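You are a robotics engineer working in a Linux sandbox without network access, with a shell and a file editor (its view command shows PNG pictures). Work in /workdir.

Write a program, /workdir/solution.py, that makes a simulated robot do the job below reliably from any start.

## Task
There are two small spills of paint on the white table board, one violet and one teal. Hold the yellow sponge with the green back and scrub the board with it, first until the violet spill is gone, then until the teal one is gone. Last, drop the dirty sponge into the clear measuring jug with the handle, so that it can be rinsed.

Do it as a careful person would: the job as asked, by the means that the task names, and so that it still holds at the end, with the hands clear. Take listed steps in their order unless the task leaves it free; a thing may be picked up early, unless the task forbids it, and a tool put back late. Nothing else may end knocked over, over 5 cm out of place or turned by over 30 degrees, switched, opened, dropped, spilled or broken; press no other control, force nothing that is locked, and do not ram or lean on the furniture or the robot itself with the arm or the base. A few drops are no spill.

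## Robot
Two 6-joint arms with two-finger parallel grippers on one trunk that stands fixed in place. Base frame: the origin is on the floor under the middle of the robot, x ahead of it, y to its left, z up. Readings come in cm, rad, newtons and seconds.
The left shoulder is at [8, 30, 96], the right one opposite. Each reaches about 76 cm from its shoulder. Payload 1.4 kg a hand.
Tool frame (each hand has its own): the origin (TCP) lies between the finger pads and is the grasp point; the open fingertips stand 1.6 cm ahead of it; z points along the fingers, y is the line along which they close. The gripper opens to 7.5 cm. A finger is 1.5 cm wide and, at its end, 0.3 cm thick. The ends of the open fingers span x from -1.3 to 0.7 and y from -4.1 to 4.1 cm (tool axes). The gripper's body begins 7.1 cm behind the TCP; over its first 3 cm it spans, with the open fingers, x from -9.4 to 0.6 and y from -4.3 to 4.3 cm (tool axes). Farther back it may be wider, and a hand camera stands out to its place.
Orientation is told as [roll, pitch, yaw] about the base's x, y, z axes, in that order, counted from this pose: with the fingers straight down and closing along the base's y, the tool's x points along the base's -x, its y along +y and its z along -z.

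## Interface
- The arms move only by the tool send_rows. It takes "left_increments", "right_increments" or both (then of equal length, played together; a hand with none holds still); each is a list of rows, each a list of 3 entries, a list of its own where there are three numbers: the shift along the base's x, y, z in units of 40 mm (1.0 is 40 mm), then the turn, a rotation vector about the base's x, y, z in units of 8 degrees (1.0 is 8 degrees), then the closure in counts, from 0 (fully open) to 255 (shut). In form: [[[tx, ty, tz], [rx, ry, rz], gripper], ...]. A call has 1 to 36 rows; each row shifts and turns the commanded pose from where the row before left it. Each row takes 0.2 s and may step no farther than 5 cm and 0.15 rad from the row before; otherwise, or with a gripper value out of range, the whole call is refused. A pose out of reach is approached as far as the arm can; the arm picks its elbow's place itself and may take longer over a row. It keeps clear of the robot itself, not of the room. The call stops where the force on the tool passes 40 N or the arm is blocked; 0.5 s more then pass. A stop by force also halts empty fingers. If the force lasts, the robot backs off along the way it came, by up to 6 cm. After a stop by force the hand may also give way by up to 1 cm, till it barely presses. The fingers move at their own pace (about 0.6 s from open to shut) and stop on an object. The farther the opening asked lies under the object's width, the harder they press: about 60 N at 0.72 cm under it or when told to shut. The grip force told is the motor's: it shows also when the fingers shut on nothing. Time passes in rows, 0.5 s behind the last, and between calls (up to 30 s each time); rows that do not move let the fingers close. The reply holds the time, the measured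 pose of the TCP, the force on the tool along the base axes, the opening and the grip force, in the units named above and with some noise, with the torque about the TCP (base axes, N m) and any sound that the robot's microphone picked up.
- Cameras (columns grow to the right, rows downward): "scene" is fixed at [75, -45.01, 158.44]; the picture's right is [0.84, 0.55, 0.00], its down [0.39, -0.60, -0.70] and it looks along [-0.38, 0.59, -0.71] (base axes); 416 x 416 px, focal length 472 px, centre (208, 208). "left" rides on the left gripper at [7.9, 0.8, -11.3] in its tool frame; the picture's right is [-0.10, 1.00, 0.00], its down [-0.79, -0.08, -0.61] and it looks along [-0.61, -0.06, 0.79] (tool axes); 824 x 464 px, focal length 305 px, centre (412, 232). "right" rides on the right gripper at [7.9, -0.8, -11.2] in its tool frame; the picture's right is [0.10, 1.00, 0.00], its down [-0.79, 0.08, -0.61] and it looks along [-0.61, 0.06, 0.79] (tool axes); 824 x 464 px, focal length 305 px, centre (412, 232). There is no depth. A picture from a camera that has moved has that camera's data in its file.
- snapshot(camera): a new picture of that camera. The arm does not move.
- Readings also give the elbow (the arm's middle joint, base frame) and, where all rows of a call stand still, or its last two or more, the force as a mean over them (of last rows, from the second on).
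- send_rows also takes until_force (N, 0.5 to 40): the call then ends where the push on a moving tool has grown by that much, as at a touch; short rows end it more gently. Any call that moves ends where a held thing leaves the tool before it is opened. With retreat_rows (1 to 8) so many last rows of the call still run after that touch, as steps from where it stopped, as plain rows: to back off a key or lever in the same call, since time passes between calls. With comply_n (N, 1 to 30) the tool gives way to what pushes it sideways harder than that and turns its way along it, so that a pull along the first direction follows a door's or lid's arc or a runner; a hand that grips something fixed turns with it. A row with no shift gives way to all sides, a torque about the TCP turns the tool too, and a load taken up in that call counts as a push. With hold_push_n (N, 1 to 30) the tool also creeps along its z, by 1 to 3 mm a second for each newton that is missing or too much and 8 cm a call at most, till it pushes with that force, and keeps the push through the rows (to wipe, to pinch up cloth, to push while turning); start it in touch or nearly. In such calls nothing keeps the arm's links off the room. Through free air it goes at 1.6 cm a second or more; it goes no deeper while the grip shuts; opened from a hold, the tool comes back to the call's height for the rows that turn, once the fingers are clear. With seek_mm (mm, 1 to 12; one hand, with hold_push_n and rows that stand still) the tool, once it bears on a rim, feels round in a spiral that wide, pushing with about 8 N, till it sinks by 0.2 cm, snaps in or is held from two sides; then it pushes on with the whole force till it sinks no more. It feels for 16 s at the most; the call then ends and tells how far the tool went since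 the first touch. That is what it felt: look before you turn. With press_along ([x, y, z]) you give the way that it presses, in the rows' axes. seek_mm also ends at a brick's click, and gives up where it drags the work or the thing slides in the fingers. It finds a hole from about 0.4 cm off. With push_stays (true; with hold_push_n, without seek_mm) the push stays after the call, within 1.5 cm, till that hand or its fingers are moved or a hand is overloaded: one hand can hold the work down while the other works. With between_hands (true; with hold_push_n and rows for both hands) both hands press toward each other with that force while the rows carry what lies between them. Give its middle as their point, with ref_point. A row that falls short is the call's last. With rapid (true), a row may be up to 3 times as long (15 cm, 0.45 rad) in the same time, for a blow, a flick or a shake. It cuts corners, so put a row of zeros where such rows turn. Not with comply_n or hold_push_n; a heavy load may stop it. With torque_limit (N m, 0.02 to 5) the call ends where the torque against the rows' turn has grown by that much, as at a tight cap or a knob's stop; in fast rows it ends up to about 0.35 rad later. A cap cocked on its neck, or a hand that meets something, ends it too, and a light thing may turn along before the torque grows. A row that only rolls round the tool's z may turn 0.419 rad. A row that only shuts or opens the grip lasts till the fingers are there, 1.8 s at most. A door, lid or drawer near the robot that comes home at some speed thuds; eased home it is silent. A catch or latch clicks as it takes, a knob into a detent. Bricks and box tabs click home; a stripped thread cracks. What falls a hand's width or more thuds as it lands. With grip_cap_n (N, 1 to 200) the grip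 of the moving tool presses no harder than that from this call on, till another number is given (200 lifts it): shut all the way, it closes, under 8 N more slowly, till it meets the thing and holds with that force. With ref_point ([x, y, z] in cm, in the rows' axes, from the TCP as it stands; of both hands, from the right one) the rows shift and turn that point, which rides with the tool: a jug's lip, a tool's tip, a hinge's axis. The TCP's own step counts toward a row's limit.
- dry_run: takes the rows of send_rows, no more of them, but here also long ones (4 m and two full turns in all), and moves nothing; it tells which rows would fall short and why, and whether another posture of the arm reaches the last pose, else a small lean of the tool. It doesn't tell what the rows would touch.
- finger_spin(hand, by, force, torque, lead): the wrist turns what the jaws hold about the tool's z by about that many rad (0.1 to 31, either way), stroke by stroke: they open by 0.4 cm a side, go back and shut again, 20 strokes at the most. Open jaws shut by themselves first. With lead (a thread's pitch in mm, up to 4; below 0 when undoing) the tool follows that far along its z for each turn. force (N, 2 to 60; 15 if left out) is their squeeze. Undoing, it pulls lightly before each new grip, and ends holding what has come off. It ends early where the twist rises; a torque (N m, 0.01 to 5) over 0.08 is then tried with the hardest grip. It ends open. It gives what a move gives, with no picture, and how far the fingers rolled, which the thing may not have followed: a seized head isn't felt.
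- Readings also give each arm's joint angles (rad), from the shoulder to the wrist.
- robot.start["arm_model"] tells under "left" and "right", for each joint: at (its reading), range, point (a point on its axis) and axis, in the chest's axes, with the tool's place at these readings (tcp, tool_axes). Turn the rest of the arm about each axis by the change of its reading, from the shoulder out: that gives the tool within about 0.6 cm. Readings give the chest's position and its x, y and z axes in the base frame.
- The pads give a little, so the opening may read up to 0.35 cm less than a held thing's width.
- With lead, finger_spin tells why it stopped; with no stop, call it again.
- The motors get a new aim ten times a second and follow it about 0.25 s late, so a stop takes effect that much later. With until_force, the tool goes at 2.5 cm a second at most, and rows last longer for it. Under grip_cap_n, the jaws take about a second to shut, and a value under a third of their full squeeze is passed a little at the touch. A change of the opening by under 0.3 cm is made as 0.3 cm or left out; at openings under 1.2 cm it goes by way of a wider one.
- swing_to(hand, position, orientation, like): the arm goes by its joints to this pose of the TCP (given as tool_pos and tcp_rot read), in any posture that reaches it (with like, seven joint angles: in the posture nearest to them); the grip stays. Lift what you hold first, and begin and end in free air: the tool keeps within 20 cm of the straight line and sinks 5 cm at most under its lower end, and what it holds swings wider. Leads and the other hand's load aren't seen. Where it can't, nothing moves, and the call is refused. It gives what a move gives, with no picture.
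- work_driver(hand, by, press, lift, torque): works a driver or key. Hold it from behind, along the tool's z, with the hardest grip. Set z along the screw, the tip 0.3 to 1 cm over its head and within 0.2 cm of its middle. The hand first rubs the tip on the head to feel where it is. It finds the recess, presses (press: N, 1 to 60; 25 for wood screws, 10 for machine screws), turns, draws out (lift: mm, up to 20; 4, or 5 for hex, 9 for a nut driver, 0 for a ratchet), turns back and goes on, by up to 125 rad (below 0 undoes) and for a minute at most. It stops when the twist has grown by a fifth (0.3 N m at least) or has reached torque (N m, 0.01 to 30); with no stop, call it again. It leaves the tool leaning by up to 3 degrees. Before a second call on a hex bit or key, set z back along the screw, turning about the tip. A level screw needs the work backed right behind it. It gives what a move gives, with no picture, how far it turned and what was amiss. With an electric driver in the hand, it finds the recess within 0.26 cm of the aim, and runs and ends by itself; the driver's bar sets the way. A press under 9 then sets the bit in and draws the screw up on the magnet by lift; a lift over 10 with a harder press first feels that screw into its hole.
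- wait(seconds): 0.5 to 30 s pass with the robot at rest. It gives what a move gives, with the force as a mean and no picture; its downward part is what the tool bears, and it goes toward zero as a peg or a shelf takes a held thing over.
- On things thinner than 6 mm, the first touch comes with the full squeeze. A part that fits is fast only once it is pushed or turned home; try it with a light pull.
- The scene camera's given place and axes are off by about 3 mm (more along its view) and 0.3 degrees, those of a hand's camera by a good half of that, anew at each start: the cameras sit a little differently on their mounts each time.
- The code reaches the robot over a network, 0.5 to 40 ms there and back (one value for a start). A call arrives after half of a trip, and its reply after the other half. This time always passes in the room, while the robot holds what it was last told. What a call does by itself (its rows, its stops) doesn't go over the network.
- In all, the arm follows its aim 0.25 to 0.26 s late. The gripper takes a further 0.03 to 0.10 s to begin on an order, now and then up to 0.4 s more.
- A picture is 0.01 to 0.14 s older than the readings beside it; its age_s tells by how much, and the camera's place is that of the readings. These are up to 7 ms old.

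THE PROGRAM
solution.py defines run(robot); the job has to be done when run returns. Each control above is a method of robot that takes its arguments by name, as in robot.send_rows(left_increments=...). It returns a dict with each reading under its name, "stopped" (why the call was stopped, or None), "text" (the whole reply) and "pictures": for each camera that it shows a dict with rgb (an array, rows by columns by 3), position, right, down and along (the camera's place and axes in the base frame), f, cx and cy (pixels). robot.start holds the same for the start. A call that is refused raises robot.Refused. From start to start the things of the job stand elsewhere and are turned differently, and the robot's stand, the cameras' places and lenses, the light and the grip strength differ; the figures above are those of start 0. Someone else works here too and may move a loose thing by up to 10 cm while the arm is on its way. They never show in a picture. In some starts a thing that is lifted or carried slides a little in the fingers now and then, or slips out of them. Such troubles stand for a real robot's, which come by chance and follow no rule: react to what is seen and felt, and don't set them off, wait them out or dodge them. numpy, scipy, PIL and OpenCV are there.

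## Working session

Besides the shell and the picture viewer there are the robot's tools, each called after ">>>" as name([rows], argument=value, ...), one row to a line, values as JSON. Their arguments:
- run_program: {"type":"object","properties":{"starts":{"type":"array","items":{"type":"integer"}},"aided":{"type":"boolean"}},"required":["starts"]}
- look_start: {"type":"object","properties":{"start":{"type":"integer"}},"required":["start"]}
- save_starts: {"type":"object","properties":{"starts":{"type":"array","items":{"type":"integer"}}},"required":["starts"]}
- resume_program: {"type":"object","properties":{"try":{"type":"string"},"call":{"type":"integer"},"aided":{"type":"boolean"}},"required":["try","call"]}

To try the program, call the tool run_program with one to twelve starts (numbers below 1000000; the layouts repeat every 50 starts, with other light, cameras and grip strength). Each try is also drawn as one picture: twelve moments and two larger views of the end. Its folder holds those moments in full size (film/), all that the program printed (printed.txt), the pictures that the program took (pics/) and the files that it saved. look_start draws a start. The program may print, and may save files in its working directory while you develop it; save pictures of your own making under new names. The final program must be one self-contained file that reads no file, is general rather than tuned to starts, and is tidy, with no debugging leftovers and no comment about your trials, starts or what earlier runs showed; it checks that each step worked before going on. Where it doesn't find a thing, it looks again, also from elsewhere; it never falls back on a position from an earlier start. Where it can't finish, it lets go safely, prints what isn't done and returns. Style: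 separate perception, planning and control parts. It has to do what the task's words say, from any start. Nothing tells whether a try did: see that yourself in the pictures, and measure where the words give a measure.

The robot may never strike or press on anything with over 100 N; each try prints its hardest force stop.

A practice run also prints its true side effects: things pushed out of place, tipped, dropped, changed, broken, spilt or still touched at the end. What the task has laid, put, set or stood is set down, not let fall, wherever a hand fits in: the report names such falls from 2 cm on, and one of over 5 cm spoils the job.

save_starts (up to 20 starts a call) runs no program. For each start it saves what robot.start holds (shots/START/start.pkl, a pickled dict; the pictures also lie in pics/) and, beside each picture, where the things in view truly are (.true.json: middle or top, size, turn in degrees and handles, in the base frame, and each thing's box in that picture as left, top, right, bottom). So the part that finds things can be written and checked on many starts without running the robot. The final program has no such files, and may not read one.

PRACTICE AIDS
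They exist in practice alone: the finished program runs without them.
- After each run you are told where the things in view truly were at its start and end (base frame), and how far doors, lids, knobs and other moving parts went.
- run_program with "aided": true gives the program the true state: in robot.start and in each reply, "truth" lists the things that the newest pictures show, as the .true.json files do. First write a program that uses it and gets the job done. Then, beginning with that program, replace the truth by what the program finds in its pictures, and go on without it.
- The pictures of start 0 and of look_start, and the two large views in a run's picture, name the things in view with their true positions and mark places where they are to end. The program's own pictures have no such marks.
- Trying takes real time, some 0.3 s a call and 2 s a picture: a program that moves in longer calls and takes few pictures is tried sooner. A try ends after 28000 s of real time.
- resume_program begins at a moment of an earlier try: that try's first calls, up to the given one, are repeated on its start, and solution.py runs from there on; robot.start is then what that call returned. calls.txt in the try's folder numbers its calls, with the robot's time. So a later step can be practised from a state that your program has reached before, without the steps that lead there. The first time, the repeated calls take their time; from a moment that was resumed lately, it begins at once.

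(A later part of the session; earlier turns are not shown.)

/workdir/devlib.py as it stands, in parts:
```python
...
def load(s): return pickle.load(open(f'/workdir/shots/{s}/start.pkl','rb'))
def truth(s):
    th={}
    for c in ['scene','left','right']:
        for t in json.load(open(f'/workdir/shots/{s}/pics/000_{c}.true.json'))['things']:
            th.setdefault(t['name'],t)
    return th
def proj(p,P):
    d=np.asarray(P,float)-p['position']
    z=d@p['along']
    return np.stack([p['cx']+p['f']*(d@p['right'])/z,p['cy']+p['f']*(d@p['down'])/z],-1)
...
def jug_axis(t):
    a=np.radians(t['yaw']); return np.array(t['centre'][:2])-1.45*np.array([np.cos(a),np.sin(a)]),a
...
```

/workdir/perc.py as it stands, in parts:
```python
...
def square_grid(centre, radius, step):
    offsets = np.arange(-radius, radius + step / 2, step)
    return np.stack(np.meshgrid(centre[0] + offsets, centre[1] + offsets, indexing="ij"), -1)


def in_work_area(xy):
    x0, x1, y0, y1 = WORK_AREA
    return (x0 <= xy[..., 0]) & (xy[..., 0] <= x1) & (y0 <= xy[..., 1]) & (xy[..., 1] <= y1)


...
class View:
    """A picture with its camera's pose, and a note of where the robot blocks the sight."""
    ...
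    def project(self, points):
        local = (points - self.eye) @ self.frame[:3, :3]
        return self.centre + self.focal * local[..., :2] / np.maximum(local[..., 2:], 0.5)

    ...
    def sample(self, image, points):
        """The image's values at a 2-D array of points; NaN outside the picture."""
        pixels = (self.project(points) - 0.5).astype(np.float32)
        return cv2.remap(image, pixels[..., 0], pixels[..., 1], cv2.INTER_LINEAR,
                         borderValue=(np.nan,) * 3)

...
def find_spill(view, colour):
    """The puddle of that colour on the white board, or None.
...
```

```bash
cd /workdir && cat solution.py cal1.py cal2.py; ls runs/004_start14 runs/003_start2 runs/003_start2/pics | head -80; python3 -c "
import devlib as D
d=D.load(0)
print(d.keys()); print(d['arm_model'])
import json; print(json.dumps(D.truth(0))[:3000])"
```

```text
import numpy as np, cv2
from scipy.spatial.transform import Rotation as Rot
R0=np.diag([-1.,1,-1])
def rot(yaw,tilt,lean=0): return Rot.from_euler('xyz',[lean,-tilt,yaw]).as_matrix()@R0
def proj(p,P):
    d=np.asarray(P,float)-p['position']; z=d@p['along']
    return np.stack([p['cx']+p['f']*(d@p['right'])/z,p['cy']+p['f']*(d@p['down'])/z],-1)
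class Arm:
    def __init__(s,robot,side,state):
        s.robot=robot; s.side=side; s.st=state; s.grip=0
    @property
    def r(s): return s.st['r']
    @property
    def pos(s): return np.array(s.r[s.side+'_tool_pos'])
    @property
    def R(s): return Rot.from_euler('xyz',s.r[s.side+'_tcp_rot']).as_matrix()@R0
    def show(s,tag):
        r=s.r;k=s.side
        print(tag,'t',r['t'],'pos',r[k+'_tool_pos'],'rot',np.degrees(r[k+'_tcp_rot']).round(1),'F',r[k+'_force'],'T',r[k+'_torque'],'op',r[k+'_opening'],r[k+'_finger_force'],'q',r[k+'_joint angles'],'stop',r['stopped'],list(r.get('pictures',{})))
    def send(s,steps,tag='',**kw):
        rows=[[list(map(float,np.array(d)/4)),list(map(float,np.degrees(w)/8)),s.grip] for d,w in steps]
        s.st['r']=s.robot.send_rows(**{s.side+'_increments':rows},**kw)
        s.show(tag)
        return s.r
    def move(s,pos,R,v=2.5,tag='',**kw):
        d=np.array(pos)-s.pos; w=Rot.from_matrix(R@s.R.T).as_rotvec()
        n=int(max(1,np.ceil(max(np.linalg.norm(d)/v,np.linalg.norm(w)/0.12))))
        return s.send([(d/n,w/n)]*n,tag+' want %s'%np.round(pos,2),**kw)
def true(r,name):
    for t in r.get('truth',[]):
        if t['name']==name: return t
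Z=np.zeros(3)
def run(robot):
    st={'r':robot.start}
    A=Arm(robot,'right',st); A.grip=int(255*(1-3/7.5))
    out=[]
    A.show=lambda tag: out.append('%s %s %s F%s op %s %s'%(tag,A.r['right_tool_pos'],np.degrees(A.r['right_tcp_rot']).round(1),A.r['right_force'],A.r['right_opening'],A.r['right_finger_force']))
    for V,depth in [((35.8,6.6),0.7),((54.0,-14.6),2.0)]:
        yaw=np.arctan2(V[1]+30,V[0]-6); R=rot(yaw-np.radians(6),np.radians(25.5)); v=np.array([-np.sin(yaw),np.cos(yaw),0]); u=np.array([np.cos(yaw),np.sin(yaw),0])
        P=np.array([*V,79.8])-1.0*u
        for k in range(4):
            A.move(P-7*v+[0,0,3],R,tag='over'); A.move(P-7*v+[0,0,3],R,tag='over')
            A.send([([0,0,-(3+depth)/5],Z)]*5+[(Z,Z)]*2,'down')
            A.send([(v*1.0,Z)]*7+[(Z,Z)]*2,'mid'); r=robot.snapshot(camera='right'); out.append(str(true(r,'sponge')))
            A.send([(v*1.0,Z)]*7,'pass')
            A.send([([0,0,(8+depth)/4],Z)]*4+[(-u*1.,Z)]*2,'up')
            robot.snapshot(camera='right'); robot.snapshot(camera='scene')
    open('log.txt','w').write('\n'.join(out))
import pickle,sys
from devlib import *; from spfit import *
from exp_base import R0
def fk(m,q):
    R=np.eye(3); t=np.zeros(3)
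    for a,p,ax,qq in zip(m['at'],m['point'],m['axis'],q):
        ax=np.array(ax); 
        if not ax.any(): continue
        r=Rot.from_rotvec(ax/np.linalg.norm(ax)*(qq-a)).as_matrix(); p=np.array(p)
        t=t+R@(p-r@p); R=R@r
    return R@np.array(m['tcp'])+t+[0,0,96],R@np.array(m['tool_axes']).T
J=[0,1,3,4,5,6]
def err(m,q,d):
    q=np.array(q); q2=q.copy(); q2[J]+=d[:6]
    p0,R0_=fk(m,q)
    if len(d)>6:
        rr=np.hypot(p0[0]-6,p0[1]+30)
        q2[1]+=d[6]*(np.sin(q[1])*.6+.4*np.sin(q[1]+q[3]-.24)); q2[3]+=d[7]*np.sin(q[1]+q[3]-.24); q2[4]+=d[8]*np.sin(q[1]+q[3]+q[4]-.2)
    p1,R1=fk(m,q2); dR=R1@R0_.T
    return dR,p1-dR@p0
def cam(p,dR,t):
    q=dict(p); q['position']=dR@p['position']+t
    for k in('right','down','along'): q[k]=dR@p[k]
    return q
if __name__=='__main__':
  for s in [2,14,19]:
    D=pickle.load(open(f'runs/003_start{s}/cal.pkl','rb')); m=D['model']['right']; L=D['log']
    sp=truth(s)['sponge']; c=np.array(sp['centre']); C=np.array(sp['corners'])[:,:2]; e=max([C[1]-C[0],C[2]-C[1]],key=np.linalg.norm); ya=np.arctan2(e[1],e[0])
    V=[l for l in L if l['tag'] in('view','servo')][:14]
    print('start',s,'fk-read',np.max([np.abs(fk(m,l['r']['right_joint angles'])[0]-l['r']['right_tool_pos']).max() for l in L]).round(2))
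    for l in V:
        l['cs']=contours(l['pic'],proj(l['pic'],c)); l['x']=fit(l['pic'],c,ya,l['cs'],dict(bev=.1,r=.7),.95)[0]
    H=[l for l in L if l['tag']=='held']
    def obs(l):
        x=l['x']; Ri=Rot.from_rotvec(-x[3:]).as_matrix(); return Ri,c-Ri@(c+x[:3])
    def res(z,nd,useH):
        out=[];d=z[3:]
        for l in V:
            dR,t=err(m,l['r']['right_joint angles'],d); Ri,ti=obs(l)
            pt=c+l['x'][:3]
            out+=list((dR@pt+t-c)/.15)+list(np.degrees(Rot.from_matrix(dR@Ri.T).as_rotvec())/.7)
        for l in H:
            dR,t=err(m,l['r']['right_joint angles'],d); R=Rot.from_euler('xyz',l['r']['right_tcp_rot']).as_matrix()@R0
            tc=[x for x in l['truth'] if x['name']=='sponge'][0]['centre']
            out+=list((dR@(l['r']['right_tool_pos']+R@z[:3])+t-tc)/.15*(useH if l is not H[0] else 1))
        return np.r_[out,d/.06]
    for nd,useH in[(6,0),(6,1),(9,1)]:
        z=least_squares(res,np.zeros(3+nd),args=(nd,useH)).x; r=res(z,nd,1); a=r[:6*len(V)].reshape(-1,6); b=r[6*len(V):-nd].reshape(-1,3)*.15
        print(nd,useH,'d',np.degrees(z[3:]).round(1),z[:3].round(2),'view rms',(a[:,:3].std(0)*.15).round(2),(a[:,3:].std(0)*.7).round(2),'held max',np.abs(b).max(0).round(2),'rms',np.sqrt((b**2).mean(0)).round(2))
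        if nd==6 and useH and s==2: print((a*[.15,.15,.15,.7,.7,.7]).round(2)); print(b.round(2).T)
import pickle,sys
from devlib import *; from spfit import *
from exp_base import R0
from cal1 import fk,J,cam
def torques(m,q):
    R=np.eye(3); t=np.zeros(3); P=[];A=[]
    for a,p,ax,qq in zip(m['at'],m['point'],m['axis'],q):
        ax=np.array(ax); p=np.array(p)
        if not ax.any(): continue
        P.append(R@p+t); A.append(R@ax)
        r=Rot.from_rotvec(ax/np.linalg.norm(ax)*(qq-a)).as_matrix()
        t=t+R@(p-r@p); R=R@r
    tcp=R@np.array(m['tcp'])+t; T=R@np.array(m['tool_axes']).T
    ms=[(1,1.2,(P[1]+P[2])/2),(2,1.0,(P[2]+P[3])/2),(3,.45,(P[3]+P[4])/2),(4,.4,P[5]),(5,.7,tcp+T@[-3.5,0,-9.5])]
    return np.array([sum(w*np.cross(c-P[j],[0,0,-.0981])@A[j] for k,w,c in ms if k>=j) for j in range(6)])
def errq(m,q,dq):
    q=np.array(q); q2=q.copy(); q2[J]+=dq
    p0,Ra=fk(m,q); p1,Rb=fk(m,q2); dR=Rb@Ra.T
    return dR,p1-dR@p0
DS=[]
for s in [2,14,19]:
    D=pickle.load(open(f'runs/003_start{s}/cal.pkl','rb')); m=D['model']['right']; L=D['log']
    sp=truth(s)['sponge']; c=np.array(sp['centre']); C=np.array(sp['corners'])[:,:2]; e=max([C[1]-C[0],C[2]-C[1]],key=np.linalg.norm); ya=np.arctan2(e[1],e[0])
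    V=[l for l in L if l['tag'] in('view','servo')][:14]; H=[l for l in L if l['tag']=='held']
    for l in V+H: l['tau']=torques(m,l['r']['right_joint angles'])
    for l in V: l['cs']=contours(l['pic'],proj(l['pic'],c))
    DS.append((s,m,c,ya,V,H))
if __name__=='__main__':
  from scipy.optimize import minimize
  print(np.array([l['tau'] for l in DS[0][4]+DS[0][5]]).round(2)[::2])
  # shape: shared by all views, each with a free pose
  VV=[(l,c,ya) for s,m,c,ya,V,H in DS for l in V[1::3]]
  def cost(g): return sum(fit(l['pic'],c,ya,l['cs'],dict(W=g[0],r=g[1],bev=g[2],L=g[4]),g[3],pr=.1)[2] for l,c,ya in VV)
  g=np.array([6,.7,.1,.95,9.]); b=cost(g); print(b)
  for it in range(2):
    for i,st in enumerate([.05,.08,.04,.04,.08]):
      for sg in(1,-1):
        while True:
            h=g.copy(); h[i]+=sg*st
            if h[2]<0: break
            v=cost(h)
            if v<b: g,b=h,v
            else: break
    print(g,b)
runs/003_start2:
cal.pkl
calls.txt
film
film.png
pics
printed.txt
solution.py

runs/003_start2/pics:
000_left.json
000_left.png
000_right.json
000_right.png
000_scene.json
000_scene.png
004_right.json
004_right.png
008_right.json
008_right.png
012_right.json
012_right.png
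015_right.json
015_right.png
019_right.json
019_right.png
022_right.json
022_right.png
026_right.json
026_right.png
029_right.json
029_right.png
033_right.json
033_right.png
036_right.json
036_right.png
039_right.json
039_right.png
043_right.json
043_right.png
046_right.json
046_right.png
049_right.json
049_right.png
053_right.json
053_right.png
056_right.json
056_right.png
062_right.json
062_right.png
065_right.json
065_right.png
067_right.json
067_right.png
071_right.json
071_right.png
074_right.json
074_right.png
078_right.json
078_right.png
081_right.json
081_right.png
085_right.json
085_right.png
088_right.json
088_right.png
092_right.json
092_right.png
095_right.json
095_right.png
099_right.json
099_right.png
100_scene.json
100_scene.png
103_right.json
103_right.png
106_right.json
106_right.png
110_right.json
110_right.png
dict_keys(['stopped', 'text', 't', 'left_tool_pos', 'left_tcp_rot', 'left_force', 'left_torque', 'left_opening', 'left_finger_force', 'left_joint angles', 'left_elbow', 'right_tool_pos', 'right_tcp_rot', 'right_force', 'right_torque', 'right_opening', 'right_finger_force', 'right_joint angles', 'right_elbow', 'chest position', 'chest axes', 'pictures', 'arm_model'])
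{'left': {'at': [0.00436, 0.46321, 0.0, 1.62647, 1.04388, 1.56451, -0.00628], 'range': [[-2.58309, 3.01942], [-1.53589, 2.05949], [0.0, 0.0], [0.03491, 3.05433], [-1.53589, 1.53589], [0.03491, 3.10669], [-2.05949, 2.05949]], 'point': [[6.0, 30.0, -4.09], [8.0, 29.99, 0.0], [8.0, 29.99, 0.0], [19.8, 29.94, 23.62], [44.05, 29.83, 16.68], [48.06, 29.82, 9.31], [44.13, 29.81, 5.75]], 'axis': [[0.0, 0.0, -1.0], [0.0044, 1.0, 0.0], [0.0, 0.0, 0.0], [0.0044, 1.0, 0.0], [0.0044, 1.0, 0.0], [1.0, -0.0044, 0.008], [-0.0079, 0.0063, 1.0]], 'slides': [False, False, False, False, False, False, False], 'tcp': [39.84, 29.78, -7.39], 'tool_axes': [[-0.9999, 0.0107, -0.008], [0.0108, 0.9999, -0.0062], [0.0079, -0.0063, -1.0]]}, 'right': {'at': [0.00052, 0.46583, 0.0, 1.62839, 1.04074, 1.56434, -0.00454], 'range': [[-2.58309, 3.01942], [-1.53589, 2.05949], [0.0, 0.0], [0.03491, 3.05433], [-1.53589, 1.53589], [0.03491, 3.10669], [-2.05949, 2.05949]], 'point': [[6.0, -30.0, -4.09], [8.0, -30.0, 0.0], [8.0, -30.0, 0.0], [19.86, -29.99, 23.59], [44.08, -29.98, 16.54], [48.08, -29.98, 9.16], [44.15, -29.95, 5.61]], 'axis': [[0.0, 0.0, 1.0], [-0.0006, 1.0, 0.0], [0.0, 0.0, 0.0], [-0.0006, 1.0, 0.0], [-0.0006, 1.0, 0.0], [-1.0, -0.0006, -0.0066], [0.0066, 0.0064, -1.0]], 'slides': [False, False, False, False, False, False, False], 'tcp': [39.84, -29.89, -7.52], 'tool_axes': [[-1.0, -0.0051, -0.0066], [-0.0051, 1.0, 0.0064], [0.0066, 0.0064, -1.0]]}}
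{"sponge": {"name": "sponge", "centre": [45.1, -10.6, 77.6], "corners": [[50.5, -9.9, 76.3], [42.4, -6.0, 77.7], [39.8, -11.4, 76.3], [47.8, -15.3, 76.3]], "top_z": 79.2, "box": [152, 306, 203, 366]}, "measuring jug": {"name": "measuring jug", "centre": [54.5, 22.4, 83.2], "size": [17.3, 12.0, 14.5], "yaw": 75.0, "tilt": 0, "foot_top_z": [76.0, 90.5], "handles": [[56.6, 30.2, 84.0]], "box": [271, 186, 335, 269]}, "paper towel": {"name": "paper towel", "centre": [72.3, 44.7, 76.0], "corners": [[92.0, 46.2, 76.0], [70.8, 64.3, 76.1], [52.6, 43.1, 76.1], [73.9, 25.0, 76.0]], "top_z": 76.1, "own_corners": [[52.6, 43.1, 76.1], [73.9, 25.0, 76.0], [92.0, 46.2, 76.0], [70.8, 64.3, 76.1]], "lies_open": 1.0, "box": [327, 173, 416, 279]}, "spirit level": {"name": "spirit level", "centre": [73.9, -5.3, 78.6], "size": [40.0, 2.2, 5.2], "yaw": -45.0, "tilt": 0, "foot_top_z": [76.0, 81.2], "box": [287, 288, 353, 416]}, "dial": {"name": "dial", "centre": [82.0, 21.2, 80.8], "moves": "turns", "axis": [0.0, 0.0, -1.0], "pivot": [82.0, 21.2, 79.9], "now": 0.0, "shut_open": [0.0, 355.0], "box": [409, 285, 416, 309]}, "timer": {"name": "timer", "centre": [82.0, 21.2, 77.7], "size": [6.2, 6.2, 3.4], "yaw": -45.0, "tilt": 0, "foot_top_z": [76.0, 79.4], "box": [404, 295, 416, 321]}, "cream grip mat": {"name": "cream grip mat", "centre": [33.8, 72.0, 76.2], "size": [31.0, 25.0, 0.3], "yaw": -35.0, "tilt": 0, "foot_top_z": [76.0, 76.3], "box": [299, 119, 372, 148]}, "paint tray": {"name": "paint tray", "centre": [30.0, 72.5, 81.1], "handles": [[16.3, 58.5, 83.7]], "moves": "turns", "axis": [0.0, 0.0, 1.0], "pivot": [29.9, 72.2, 79.5], "now": 0.0, "shut_open": [0.0, 360.0], "box": [232, 55, 370, 134]}, "wet bloom painting": {"name": "wet bloom painting", "centre": [35.0, 74.1, 83.6], "size": [15.5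, 15.5, 4.0], "yaw": -70.0, "tilt": 0, "foot_top_z": [81.6, 85.6], "box": [308, 70, 347, 112]}}
```

View /workdir/start0/pics/000_scene.png

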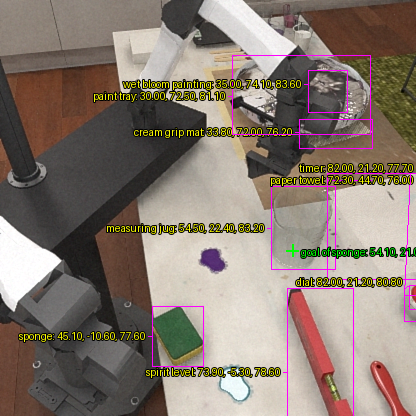

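```bash
cd /workdir && cat > tmp/stat1.py <<'E'
import sys; sys.path.insert(0,'/workdir')
import perc as P
from devlib import *
for s in range(20):
    d=load(s); th=truth(s); v=P.View(d['pictures']['scene'])
    j,a=jug_axis(th['measuring jug']); vi=P.find_spill(v,'violet').centre; te=P.find_spill(v,'teal'); te=te.centre if te else np.array([60,-18.])
    sp=np.array(th['sponge']['centre'][:2]); h=j+10*np.array([np.cos(a),np.sin(a)])
    near=[]
    for n,t in th.items():
        if n in('sponge','measuring jug','spirit level','paper towel'): continue
        top=t.get('foot_top_z',[0,t.get('top_z',t['centre'][2])])[1]
        c=np.array(t['centre'][:2]); dd=min(np.linalg.norm(c-x) for x in(vi,te,sp,j))
        if top>78.5 and dd<26: near.append(f"{n}{c.round(0)} d{dd:.0f} h{top-76:.0f}")
    print(s,'cam',d['pictures']['scene']['position'].round(0),'jug',j.round(0),'hyaw %.0f'%np.degrees(a),'d(vi) %.0f h %.0f'%(np.linalg.norm(j-vi),np.linalg.norm(h-vi)),'d(sp) %.0f'%np.linalg.norm(j-sp),'sp-vi %.0f sp-te %.0f'%(np.linalg.norm(sp-vi),np.linalg.norm(sp-te)),near, d['chest position'])
E
python3 tmp/stat1.py; nproc; python3 -V
```

```text
0 cam [ 75. -45. 158.] jug [54. 21.] hyaw 75 d(vi) 18 h 27 d(sp) 33 sp-vi 21 sp-te 14 [] [0.0, 0.01, 96.03]
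1 cam [ 98.  78. 164.] jug [57. 11.] hyaw -44 d(vi) 21 h 24 d(sp) 25 sp-vi 13 sp-te 15 [] [-0.0, 0.02, 95.99]
2 cam [ 85. -35. 155.] jug [52. 15.] hyaw 127 d(vi) 18 h 19 d(sp) 23 sp-vi 12 sp-te 17 [] [0.02, 0.0, 95.99]
3 cam [ 99.   1. 156.] jug [48. 23.] hyaw -77 d(vi) 20 h 15 d(sp) 33 sp-vi 16 sp-te 15 [] [0.0, -0.01, 96.01]
4 cam [ 72.  36. 162.] jug [48. 14.] hyaw -118 d(vi) 19 h 9 d(sp) 23 sp-vi 14 sp-te 15 [] [0.0, 0.01, 96.0]
5 cam [118.  49. 174.] jug [49. 17.] hyaw 67 d(vi) 18 h 28 d(sp) 26 sp-vi 17 sp-te 12 [] [-0.0, 0.0, 96.0]
6 cam [ 28.  47. 161.] jug [52. 12.] hyaw 38 d(vi) 20 h 30 d(sp) 24 sp-vi 16 sp-te 12 [] [0.01, -0.01, 96.0]
7 cam [ 99.  25. 155.] jug [56. 14.] hyaw 38 d(vi) 15 h 25 d(sp) 31 sp-vi 23 sp-te 13 [] [0.0, -0.0, 95.99]
8 cam [ 92.  18. 162.] jug [56. 12.] hyaw -58 d(vi) 19 h 19 d(sp) 32 sp-vi 19 sp-te 13 [] [0.0, -0.0, 95.98]
9 cam [ 29. -45. 163.] jug [72. 15.] hyaw 136 d(vi) 28 h 27 d(sp) 35 sp-vi 12 sp-te 20 [] [-0.0, -0.01, 96.01]
10 cam [106.  16. 157.] jug [57. 20.] hyaw 79 d(vi) 20 h 28 d(sp) 33 sp-vi 20 sp-te 14 ['dial[82. 21.] d25 h5', 'timer[82. 21.] d25 h3'] [-0.01, -0.01, 96.0]
11 cam [116.  65. 165.] jug [56. 15.] hyaw 44 d(vi) 17 h 27 d(sp) 29 sp-vi 15 sp-te 16 [] [0.01, -0.0, 96.0]
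12 cam [ 89.  58. 143.] jug [53. 23.] hyaw 48 d(vi) 18 h 28 d(sp) 31 sp-vi 14 sp-te 23 [] [-0.01, 0.02, 96.0]
13 cam [ 79. -41. 158.] jug [51. 21.] hyaw -136 d(vi) 22 h 12 d(sp) 31 sp-vi 17 sp-te 12 [] [-0.0, 0.02, 96.02]
14 cam [ 89.  19. 168.] jug [62. 15.] hyaw 149 d(vi) 27 h 22 d(sp) 24 sp-vi 15 sp-te 13 ['dial[78. 18.] d17 h5', 'timer[78. 18.] d17 h3'] [-0.01, 0.02, 95.99]
15 cam [121.  25. 186.] jug [56. 20.] hyaw 127 d(vi) 25 h 27 d(sp) 30 sp-vi 17 sp-te 12 ['dial[78. 18.] d22 h5', 'timer[78. 18.] d22 h3'] [0.01, 0.0, 96.0]
16 cam [ 87.   4. 165.] jug [48. 19.] hyaw -45 d(vi) 16 h 19 d(sp) 21 sp-vi 16 sp-te 13 [] [0.01, -0.02, 96.01]
17 cam [ 93.  41. 149.] jug [59. 18.] hyaw 138 d(vi) 25 h 28 d(sp) 37 sp-vi 15 sp-te 17 [] [0.02, 0.0, 96.0]
18 cam [ 29. -46. 163.] jug [58. 19.] hyaw 57 d(vi) 19 h 29 d(sp) 18 sp-vi 11 sp-te 20 [] [0.0, 0.0, 95.97]
19 cam [ 87. -43. 154.] jug [62. 17.] hyaw -40 d(vi) 26 h 30 d(sp) 32 sp-vi 15 sp-te 14 [] [0.0, 0.0, 96.01]
2
Python 3.13.15
```

```bash
cd /workdir && cat > tmp/jc.py <<'E'
import sys; sys.path.insert(0,'/workdir')
from devlib import *
T=[]
for s in range(20):
    p=load(s)['pictures']['scene']; j,a=jug_axis(truth(s)['measuring jug'])
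    u=proj(p,[*j,83]); r=int(14*p['f']/np.linalg.norm(p['position']-[*j,83]))
    im=cv2.getRectSubPix(p['rgb'],(2*r,2*r),tuple(map(float,u))); im=cv2.resize(im,(280,280),interpolation=cv2.INTER_CUBIC)
    m=np.median(im); im=np.clip((im.astype(float)-m)*3+150,0,255).astype(np.uint8)
    cv2.putText(im,str(s),(4,20),0,.7,(255,0,0),2); T.append(im)
cv2.imwrite('tmp/jc.png',np.vstack([np.hstack(T[i:i+5]) for i in range(0,20,5)])[:,:,::-1])
E
python3 tmp/jc.py
```

```text
(no output)
```

View /workdir/tmp/jc.png

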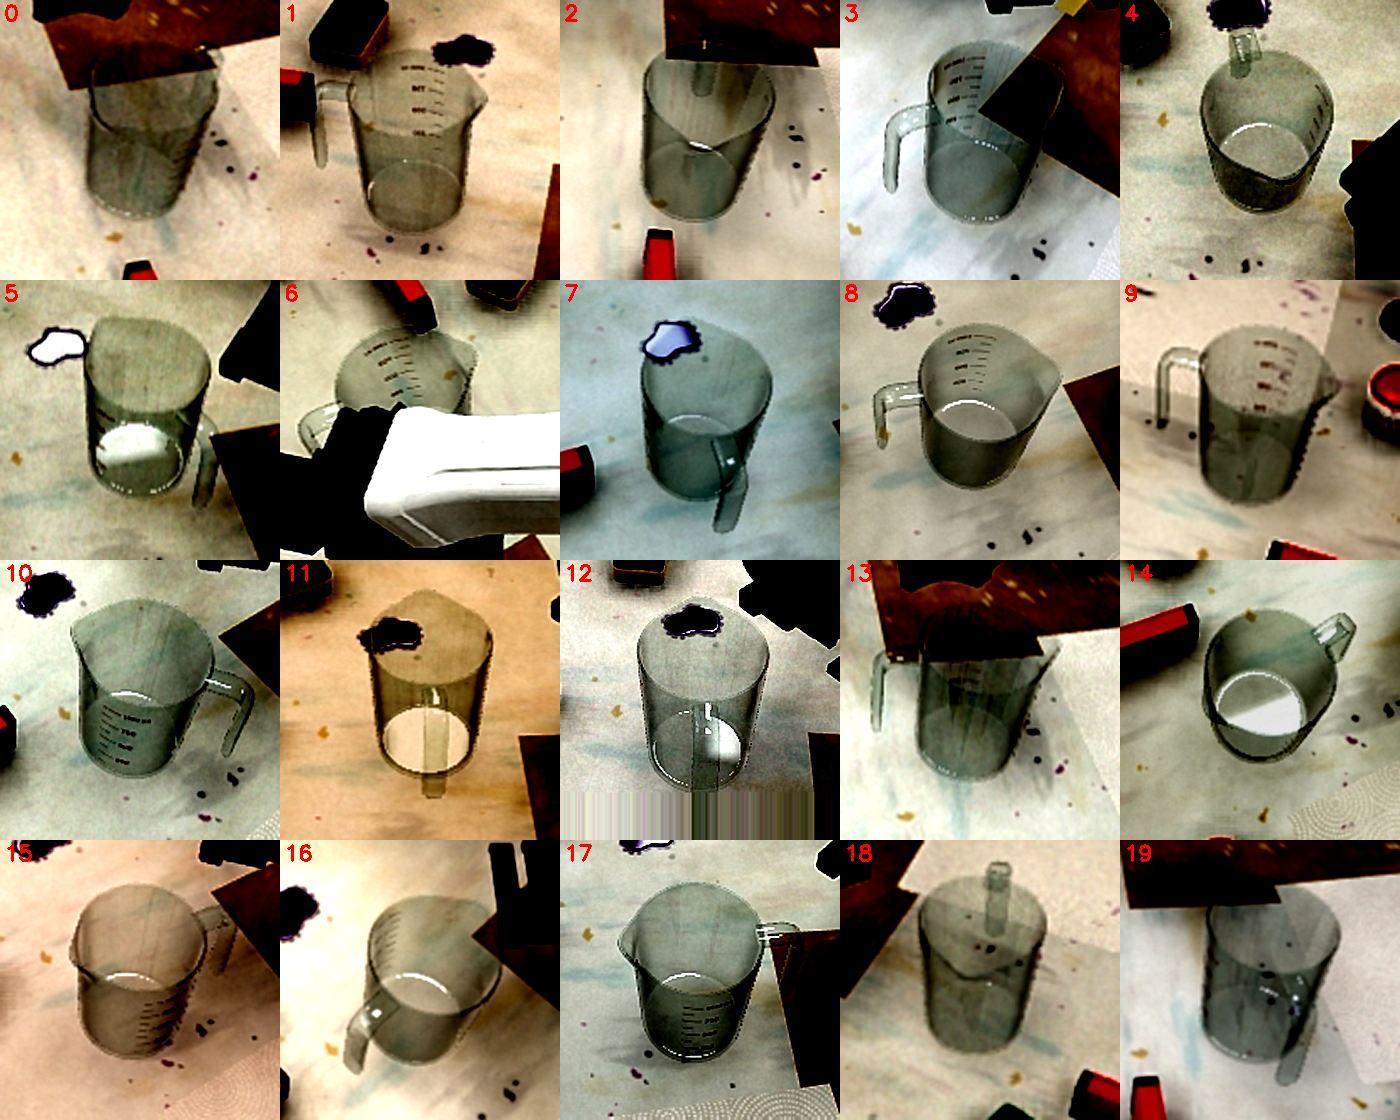

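```bash
cd /workdir && cat > jug2.py <<'E'
import perc as P, sys
from devlib import *
Z0,H=76.,14.5
def grad(v,sig):
    L=cv2.GaussianBlur(np.log(v.rgb.astype(np.float32).mean(2)+4),(0,0),sig)
    return np.dstack([cv2.Sobel(L,-1,1,0),cv2.Sobel(L,-1,0,1)])/8
def curves(v,xy,rb=4.95,rt=6.):
    d=v.eye[:2]-xy; a=np.arctan2(d[:,1],d[:,0])[:,None]; D=np.hypot(*d.T)[:,None]
    al=np.arccos(np.clip((rb+(rt-rb)*(v.eye[2]-Z0)/H)/D,-1,1))
    s=np.linspace(-1,1,14)[None]; t=np.linspace(.08,.92,10)[None]; b=np.linspace(-1,1,18)[None]
    out=[]
    for phi,h in[(a+al*s,0*s),(a+al+0*t,t),(a+np.pi+(np.pi-al)*b,1+0*b),(a-al+0*t,1-t),(a+al*s*.8,1+0*s)]:
        r=rb+(rt-rb)*h
        out.append(np.stack([xy[:,:1]+r*np.cos(phi),xy[:,1:]+r*np.sin(phi),Z0+H*h+0*phi],-1))
    return out
def marks(v,G,xy,g0,pw,cap):
    o=[]
    for c in curves(v,xy):
        t=np.gradient(v.project(c),axis=1); n=t[...,::-1]*[-1,1]/np.linalg.norm(t,axis=-1,keepdims=True)
        g=np.nan_to_num(v.sample(G,c)); m=np.linalg.norm(g,axis=-1)+1e-6; cs=(g*n).sum(-1)/m
        o.append((np.sign(cs)*np.abs(cs)**pw*np.minimum(m/g0,1)*(m<cap)).mean(1))
    return np.array(o).T
if __name__=='__main__':
    D=[(s,P.View(load(s)['pictures']['scene']),jug_axis(truth(s)['measuring jug'])[0]) for s in range(20) if s!=6]
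    A=P.square_grid([54,0],42,.4).reshape(-1,2); A=A[P.in_work_area(A)][:32000]
    for sig,g0,pw,cap in[(1,.015,1,9),(1,.015,3,9),(1,.01,3,9),(1,.015,3,.1),(1,.015,7,9),(1.4,.01,5,9)]:
        R=[]
        for s,v,j in D:
            M=marks(v,grad(v,sig),A,g0,pw,cap); sc=M@[.22,.18,.27,.18,-.15]; d=np.linalg.norm(A-j,axis=1)
            k=np.where(d<1.6,sc,-9).argmax(); R.append([sc[k],sc[d>2.5].max(),*M[k],*(A[k]-j)])
        R=np.array(R); print((sig,g0,pw,cap),'true min %.2f mean %.2f false max %.2f mean %.2f'%(R[:,0].min(),R[:,0].mean(),R[:,1].max(),R[:,1].mean()),'ratio',np.sort(R[:,0]/R[:,1])[:4].round(2),R[:,2:7].mean(0).round(2))
    print(R[:,7:].round(1).T)
E
time python3 jug2.py
```

```text
(1, 0.015, 1, 9) true min 0.59 mean 0.83 false max nan mean nan ratio [1.39 1.55 1.7  1.71] [ 0.97  0.92  0.71  0.93 -0.59]
(1, 0.015, 3, 9) true min 0.56 mean 0.79 false max nan mean nan ratio [1.56 1.7  1.7  1.85] [ 0.94  0.87  0.66  0.91 -0.59]
(1, 0.01, 3, 9) true min 0.57 mean 0.80 false max nan mean nan ratio [1.45 1.64 1.66 1.78] [ 0.94  0.88  0.69  0.93 -0.54]
(1, 0.015, 3, 0.1) true min 0.55 mean 0.76 false max nan mean nan ratio [1.47 1.65 1.86 2.04] [ 0.91  0.8   0.65  0.86 -0.54]
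(1, 0.015, 7, 9) true min 0.53 mean 0.75 false max nan mean nan ratio [1.63 1.76 1.95 1.97] [ 0.91  0.81  0.6   0.88 -0.56]
(1.4, 0.01, 5, 9) true min 0.59 mean 0.78 false max nan mean nan ratio [1.45 1.69 1.86 1.86] [ 0.93  0.86  0.63  0.91 -0.59]
[[-0.1  1.   0.1 -0.1 -0.3 -0.7  0.  -0.4 -0.3 -0.3 -1.3  0.2 -0.5 -0.5
   0.   0.7  0.2 -0.  -0.2]
 [ 0.2  0.5 -0.1  0.3  0.6  0.   0.2 -0.5 -0.2 -0.1  0.2  0.2 -0.6  0.3
  -0.4  0.3 -0.5  0.4  0.3]]/workdir/jug2.py:19: RuntimeWarning: invalid value encountered in divide
  t=np.gradient(v.project(c),axis=1); n=t[...,::-1]*[-1,1]/np.linalg.norm(t,axis=-1,keepdims=True)

real	0m36.885s
user	0m35.566s
sys	0m2.381s
```

```bash
cd /workdir && cat > jug3.py <<'E'
from jug2 import *
import warnings; warnings.simplefilter('ignore')
def em(v,G,c,g0=.015,pw=5):
    t=np.gradient(v.project(c),axis=1); n=t[...,::-1]*[-1,1]/(np.linalg.norm(t,axis=-1,keepdims=True)+1e-9)
    g=np.nan_to_num(v.sample(G,c)); m=np.linalg.norm(g,axis=-1)+1e-6; cs=(g*n).sum(-1)/m
    return cs**pw*np.minimum(m/g0,1)
def hs(v,G,xy,yaws,p):
    zt,rk,ro,zb,w,t=p
    prof=np.vstack([np.linspace([6.3,zt],[rk-.8,zt],5),np.linspace([rk,zt-1],[ro,zb],10)])
    u=np.stack([np.cos(yaws),np.sin(yaws),0*yaws],-1)[:,None]; side=np.cross([0,0,1],u)
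    c=np.r_[xy,76]+prof[:,:1]*u+prof[:,1:]*[0,0,1]
    n=np.cross(np.gradient(c,axis=1),c-v.eye); n/=np.linalg.norm(n,axis=-1,keepdims=True)
    off=n*(t+(w-t)*np.abs((n*side).sum(-1,keepdims=True)))
    return (em(v,G,c+off)-em(v,G,c-off)).mean(1)/2
D=[]
for s in range(20):
    if s==6: continue
    v=P.View(load(s)['pictures']['scene']); j,a=jug_axis(truth(s)['measuring jug']); G=grad(v,1.)
    A=P.square_grid(j,2,.1).reshape(-1,2); b=A[(marks(v,G,A,.015,5,9)@[.22,.18,.27,.18,-.15]).argmax()]
    D.append((s,v,grad(v,.8),b,a))
def cost(p,sg=1): return np.mean([(sg*hs(v,G,b,a+np.radians(np.arange(-8,9,2.)),p)).max() for s,v,G,b,a in D])
p=np.array([11.8,9.3,9.7,4,.85,.45]); sg=1 if cost(p)>cost(p,-1) else -1; best=cost(p,sg); print(sg,best)
for it in range(3):
    for i,st in enumerate([.2,.15,.15,.5,.07,.07]):
        for k in(1,-1):
            while True:
                q=p.copy(); q[i]+=k*st; c=cost(q,sg)
                if c>best and q[3]<4.6: p,best=q,c
                else: break
print(p,best)
Y=np.radians(np.arange(-180,180,3.))
for s,v,G,b,a in D:
    sc=sg*hs(v,G,b,a+Y,p); k=sc.argmax(); print(s,int(np.degrees(Y[k])),sc[k].round(2),sc[np.abs(Y)>.35].max().round(2),end=' | ')
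E
time python3 jug3.py
```

```text
-1 0.3475832828133297
[11.    9.75  9.55  4.5   0.99  0.38] 0.4977075677297799
0 78 0.24 0.24 | 1 -3 0.44 0.24 | 2 0 0.34 0.32 | 3 3 0.63 0.34 | 4 0 0.45 0.2 | 5 0 0.45 0.32 | 7 -3 0.34 0.3 | 8 6 0.68 0.16 | 9 -3 0.61 0.35 | 10 6 0.47 0.23 | 11 0 0.31 0.3 | 12 0 0.41 0.3 | 13 9 0.52 0.4 | 14 0 0.4 0.26 | 15 0 0.48 0.22 | 16 0 0.55 0.15 | 17 -3 0.45 0.13 | 18 0 0.59 0.38 | 19 0 0.55 0.32 | 
real	0m1.034s
user	0m1.143s
sys	0m0.044s
```

```bash
cd /workdir && ls runs/003_start2/film runs/003_start14/pics | grep -v json | tr '\n' ' '; cat mp.py; python3 - <<'E'
import pickle
D=pickle.load(open('runs/003_start14/cal.pkl','rb'))
print([(i,l['tag']) for i,l in enumerate(D['log'])])
print(D['log'][-1].keys())
E
cat runs/003_start14/solution.py | sed -n 30,200p
```

```text
runs/003_start14/pics: 000_left.png 000_right.png 000_scene.png 004_right.png 008_right.png 011_right.png 015_right.png 018_right.png 021_right.png 025_right.png 028_right.png 032_right.png 035_right.png 038_right.png 042_right.png 045_right.png 048_right.png 052_right.png 055_right.png 061_right.png 064_right.png 066_right.png 070_right.png 073_right.png 077_right.png 080_right.png 084_right.png 087_right.png 091_right.png 094_right.png 098_right.png 099_scene.png 102_right.png 105_right.png 109_right.png 112_right.png 116_right.png  runs/003_start2/film: 00_0s.png 01_11s.png 02_17s.png 03_27s.png 04_33s.png 05_44s.png 06_50s.png 07_62s.png 08_67s.png 09_72s.png 10_78s.png 11_84s.png import sys,cv2,numpy as np
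# mp.py out cols scale run names...
out,cols,sc,run=sys.argv[1],int(sys.argv[2]),float(sys.argv[3]),sys.argv[4]
ims=[]
for n in sys.argv[5:]:
    im=cv2.imread(f'{run}/{n}' if n.endswith('.png') else f'{run}/pics/{n}.png')
    im=cv2.resize(im,None,fx=sc,fy=sc,interpolation=cv2.INTER_AREA if sc<1 else cv2.INTER_CUBIC)
    cv2.putText(im,n[-22:],(5,18),0,0.55,(0,0,255),2); ims.append(im)
H=max(i.shape[0] for i in ims);W=max(i.shape[1] for i in ims)
ims=[cv2.copyMakeBorder(i,0,H-i.shape[0],0,W-i.shape[1],0) for i in ims]
while len(ims)%cols: ims.append(np.zeros_like(ims[0]))
cv2.imwrite(out,np.vstack([np.hstack(ims[i:i+cols]) for i in range(0,len(ims),cols)]))
[(0, 'view'), (1, 'view'), (2, 'view'), (3, 'view'), (4, 'view'), (5, 'view'), (6, 'view'), (7, 'view'), (8, 'view'), (9, 'servo'), (10, 'servo'), (11, 'servo'), (12, 'servo'), (13, 'servo'), (14, 'servo'), (15, 'servo'), (16, 'grip'), (17, 'grip'), (18, 'held'), (19, 'held'), (20, 'held'), (21, 'held'), (22, 'held'), (23, 'held'), (24, 'held'), (25, 'held'), (26, 'held'), (27, 'held'), (28, 'scene'), (29, 'held'), (30, 'held'), (31, 'held'), (32, 'held'), (33, 'held')]
dict_keys(['tag', 'r', 'truth', 'pic'])
    for t in r.get('truth',[]):
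        if t['name']==name: return t
Z=np.zeros(3)
import numpy as np, cv2
from scipy.optimize import least_squares
from scipy.spatial.transform import Rotation as Rot
def balance(rgb):
    f=rgb.astype(np.float32)
    s=f[::4,::4].reshape(-1,3); mx=s.max(1); mn=s.min(1)
    ok=(mn>0.75*mx)&(mx<250)&(mx>100); s=s[ok]
    s=s[s.sum(1)>=np.percentile(s.sum(1),50)]
    return f/np.median(s,0)
def hsv(p):
    f=cv2.GaussianBlur(balance(p['rgb']),(0,0),0.7)
    h=cv2.cvtColor(f.astype(np.float32),cv2.COLOR_RGB2HSV)
    return h[...,0],h[...,1],h[...,2]
def slab(z0,z1,L=9.,W=6.,r=.6,bev=.2):
    pts=[]
    a=np.linspace(0,np.pi/2,4)
    for z,ins in [(z0,bev),(z0+bev,0),(z1-bev,0),(z1,bev)]:
        for sx in(-1,1):
            for sy in(-1,1):
                pts.append(np.c_[sx*(L/2-r+(r-ins)*np.cos(a)),sy*(W/2-r+(r-ins)*np.sin(a)),z+0*a])
    return np.vstack(pts)
def hull_dist(uv,pts):
    h=uv[cv2.convexHull(uv.astype(np.float32),returnPoints=False)[:,0]]
    e=np.roll(h,-1,0)-h; n=np.c_[e[:,1],-e[:,0]]/(np.linalg.norm(e,axis=1)[:,None]+1e-9)
    if ((h.mean(0)-h)*n).sum()>0: n=-n
    return (pts@n.T-(h*n).sum(1)).max(1)
def contours(p,seed):
    H,S,V=hsv(p)
    g=((H>85)&(H<172)&(S>.2)&(V>.08)).astype(np.uint8)
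    y=((H>40)&(H<=85)&(S>.33)&(V>.2)).astype(np.uint8)
    g=cv2.morphologyEx(g,cv2.MORPH_OPEN,np.ones((3,3)))
    n,l,st,c=cv2.connectedComponentsWithStats(g)
    k=1+np.argmax(st[1:,4]/(1+np.linalg.norm(c[1:]-seed,axis=1)/50)); g=(l==k).astype(np.uint8)
    a=cv2.morphologyEx(cv2.morphologyEx(g|y,cv2.MORPH_CLOSE,np.ones((3,3))),cv2.MORPH_OPEN,np.ones((3,3)))
    n,l=cv2.connectedComponents(a); a=(l==np.bincount(l[g>0]).argmax()).astype(np.uint8)
    dark=cv2.dilate(cv2.morphologyEx(((V<.36)&(S<.25)&(a==0)).astype(np.uint8),cv2.MORPH_OPEN,np.ones((3,3))),np.ones((7,7)))
    out=[]
    for m in(g,a):
        cs,_=cv2.findContours(m,cv2.RETR_EXTERNAL,cv2.CHAIN_APPROX_NONE); k=max(cs,key=cv2.contourArea)[:,0]
        ok=(k[:,0]>1)&(k[:,1]>1)&(k[:,0]<m.shape[1]-2)&(k[:,1]<m.shape[0]-2)&(dark[k[:,1],k[:,0]]==0)
        out.append(k[ok][::3]+.5)
    return out
def fit(p,c,yaw,cs,geo={},gt=.8,pr=1):
    G=slab(1.6-gt,1.6,**geo); A=slab(-1.6,1.6,**geo); Rz=Rot.from_euler('z',yaw).as_matrix()
    def res(x):
        R=Rot.from_rotvec(x[3:]).as_matrix()@Rz
        return np.r_[hull_dist(proj(p,G@R.T+c+x[:3]),cs[0])+.5,hull_dist(proj(p,A@R.T+c+x[:3]),cs[1])+.5,pr*x[:3]/2,pr*x[3:]/.06]
    x=np.zeros(6)
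    for sc in(20,1):
        s=least_squares(res,x,loss='soft_l1',f_scale=sc,x_scale=[1,1,1,.1,.1,.1]); x=s.x
    return x,np.median(np.abs(s.fun)),s.cost
import pickle
def run(robot):
    st={'r':robot.start}; log=[]
    A=Arm(robot,'right',st)
    def snap(tag,cam='right'):
        r=robot.snapshot(camera=cam)
        log.append(dict(tag=tag,r={k:v for k,v in A.r.items() if k not in('pictures','text')},truth=r['truth'],pic=r['pictures'][cam]))
        return r
    sp=true(robot.start,'sponge'); c=np.array(sp['corners'])[:,:2]
    e=max([c[1]-c[0],c[2]-c[1]],key=np.linalg.norm); ya=np.arctan2(e[1],e[0])
    rad=np.arctan2(sp['centre'][1]+30,sp['centre'][0]-6)
    ya=(ya-rad+np.pi/2)%np.pi-np.pi/2+rad
    c=np.array(sp['centre'])
    A.move(A.pos+[0,0,6],A.R,tag='up')
    for dy,th,le,d in [(0,25,0,14),(-50,25,0,12),(50,25,0,12),(50,0,0,12),(0,0,0,14),(-50,0,0,12),(0,10,20,12),(0,10,-20,12),(0,40,0,14)]:
        R=rot(rad+np.radians(dy),np.radians(th),np.radians(le))
        A.move(c-d*R[:,2]+1.5*R[:,0],R,tag='view'); A.send([(Z,Z)],'')
        snap('view')
    th=np.radians(25); Rg=rot(ya,th); g=np.array([*c[:2],78.3])
    dp=np.zeros(3); dR=np.eye(3)
    for d in [10,7,5,4,4,0,0]:
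        A.move(g-d*Rg[:,2]+dp,dR@Rg,v=2,tag='servo'); A.send([(Z,Z)],'')
        p=snap('servo')['pictures']['right']
        x,m,cost=fit(p,c,ya,contours(p,proj(p,c)),dict(bev=.1,r=.7),.95)
        Ri=Rot.from_rotvec(-x[3:]).as_matrix(); tp=Ri@(A.pos-c-x[:3])+c
        print('fit',x[:3].round(2),np.degrees(x[3:]).round(1),round(m,2),'true tcp - goal',(tp-(g-d*Rg[:,2])).round(2),'read-true',(A.pos-tp).round(2))
        if d>0: dp=A.pos-tp; dR=Ri.T
    for op in [5.5,5,4.5,4,3.5,3]:
        A.grip=int(255*(1-op/7.5)); A.send([(Z,Z)]*2,'close %.1f'%op)
        if op in(4,3): print(true(snap('grip'),'sponge'))
    A.move(A.pos+[0,0,8],A.R,tag='lift'); print(true(snap('held'),'sponge'))
    for x,y,z,dy,th in [(50,-20,90,0,25),(55,-15,84,0,25),(38,0,84,0,25),(38,0,90,40,25),(38,0,90,-40,25),(38,-10,90,0,0),(45,-5,100,0,50),(50,8,104,0,70),(54,15,100,0,80),(54,15,100,0,90),(50,12,100,20,80),(50,12,100,-20,80),(45,-5,100,0,50),(45,-10,86,0,25)]:
        R=rot(np.arctan2(y+30,x-6)+np.radians(dy),np.radians(th))
        A.move([x,y,z],R,tag='carry'); A.send([(Z,Z)],'')
        print(true(snap('held'),'sponge'))
        if (x,th)==(54,80): snap('scene','scene')
    pickle.dump(dict(log=log,model=robot.start['arm_model']),open('cal.pkl','wb'))
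```

```bash
cd /workdir && python3 mp.py tmp/m.png 3 0.62 runs/003_start14 055_right 064_right 070_right 073_right 098_right 099_scene; python3 - <<'E'
import cv2,numpy as np
a=cv2.imread('/workdir/tmp/m.png'); b=[cv2.imread('/workdir/runs/003_start2/film/'+n) for n in ['06_50s.png','08_67s.png','10_78s.png']]
print(a.shape,b[0].shape)
b=np.hstack([cv2.resize(x,(a.shape[1]//3,int(x.shape[0]*a.shape[1]/3/x.shape[1]))) for x in b]); 
cv2.imwrite('/workdir/tmp/m.png',np.vstack([a[:,:b.shape[1]],b]))
E
```

```text
(576, 1533, 3) (400, 640, 3)
```

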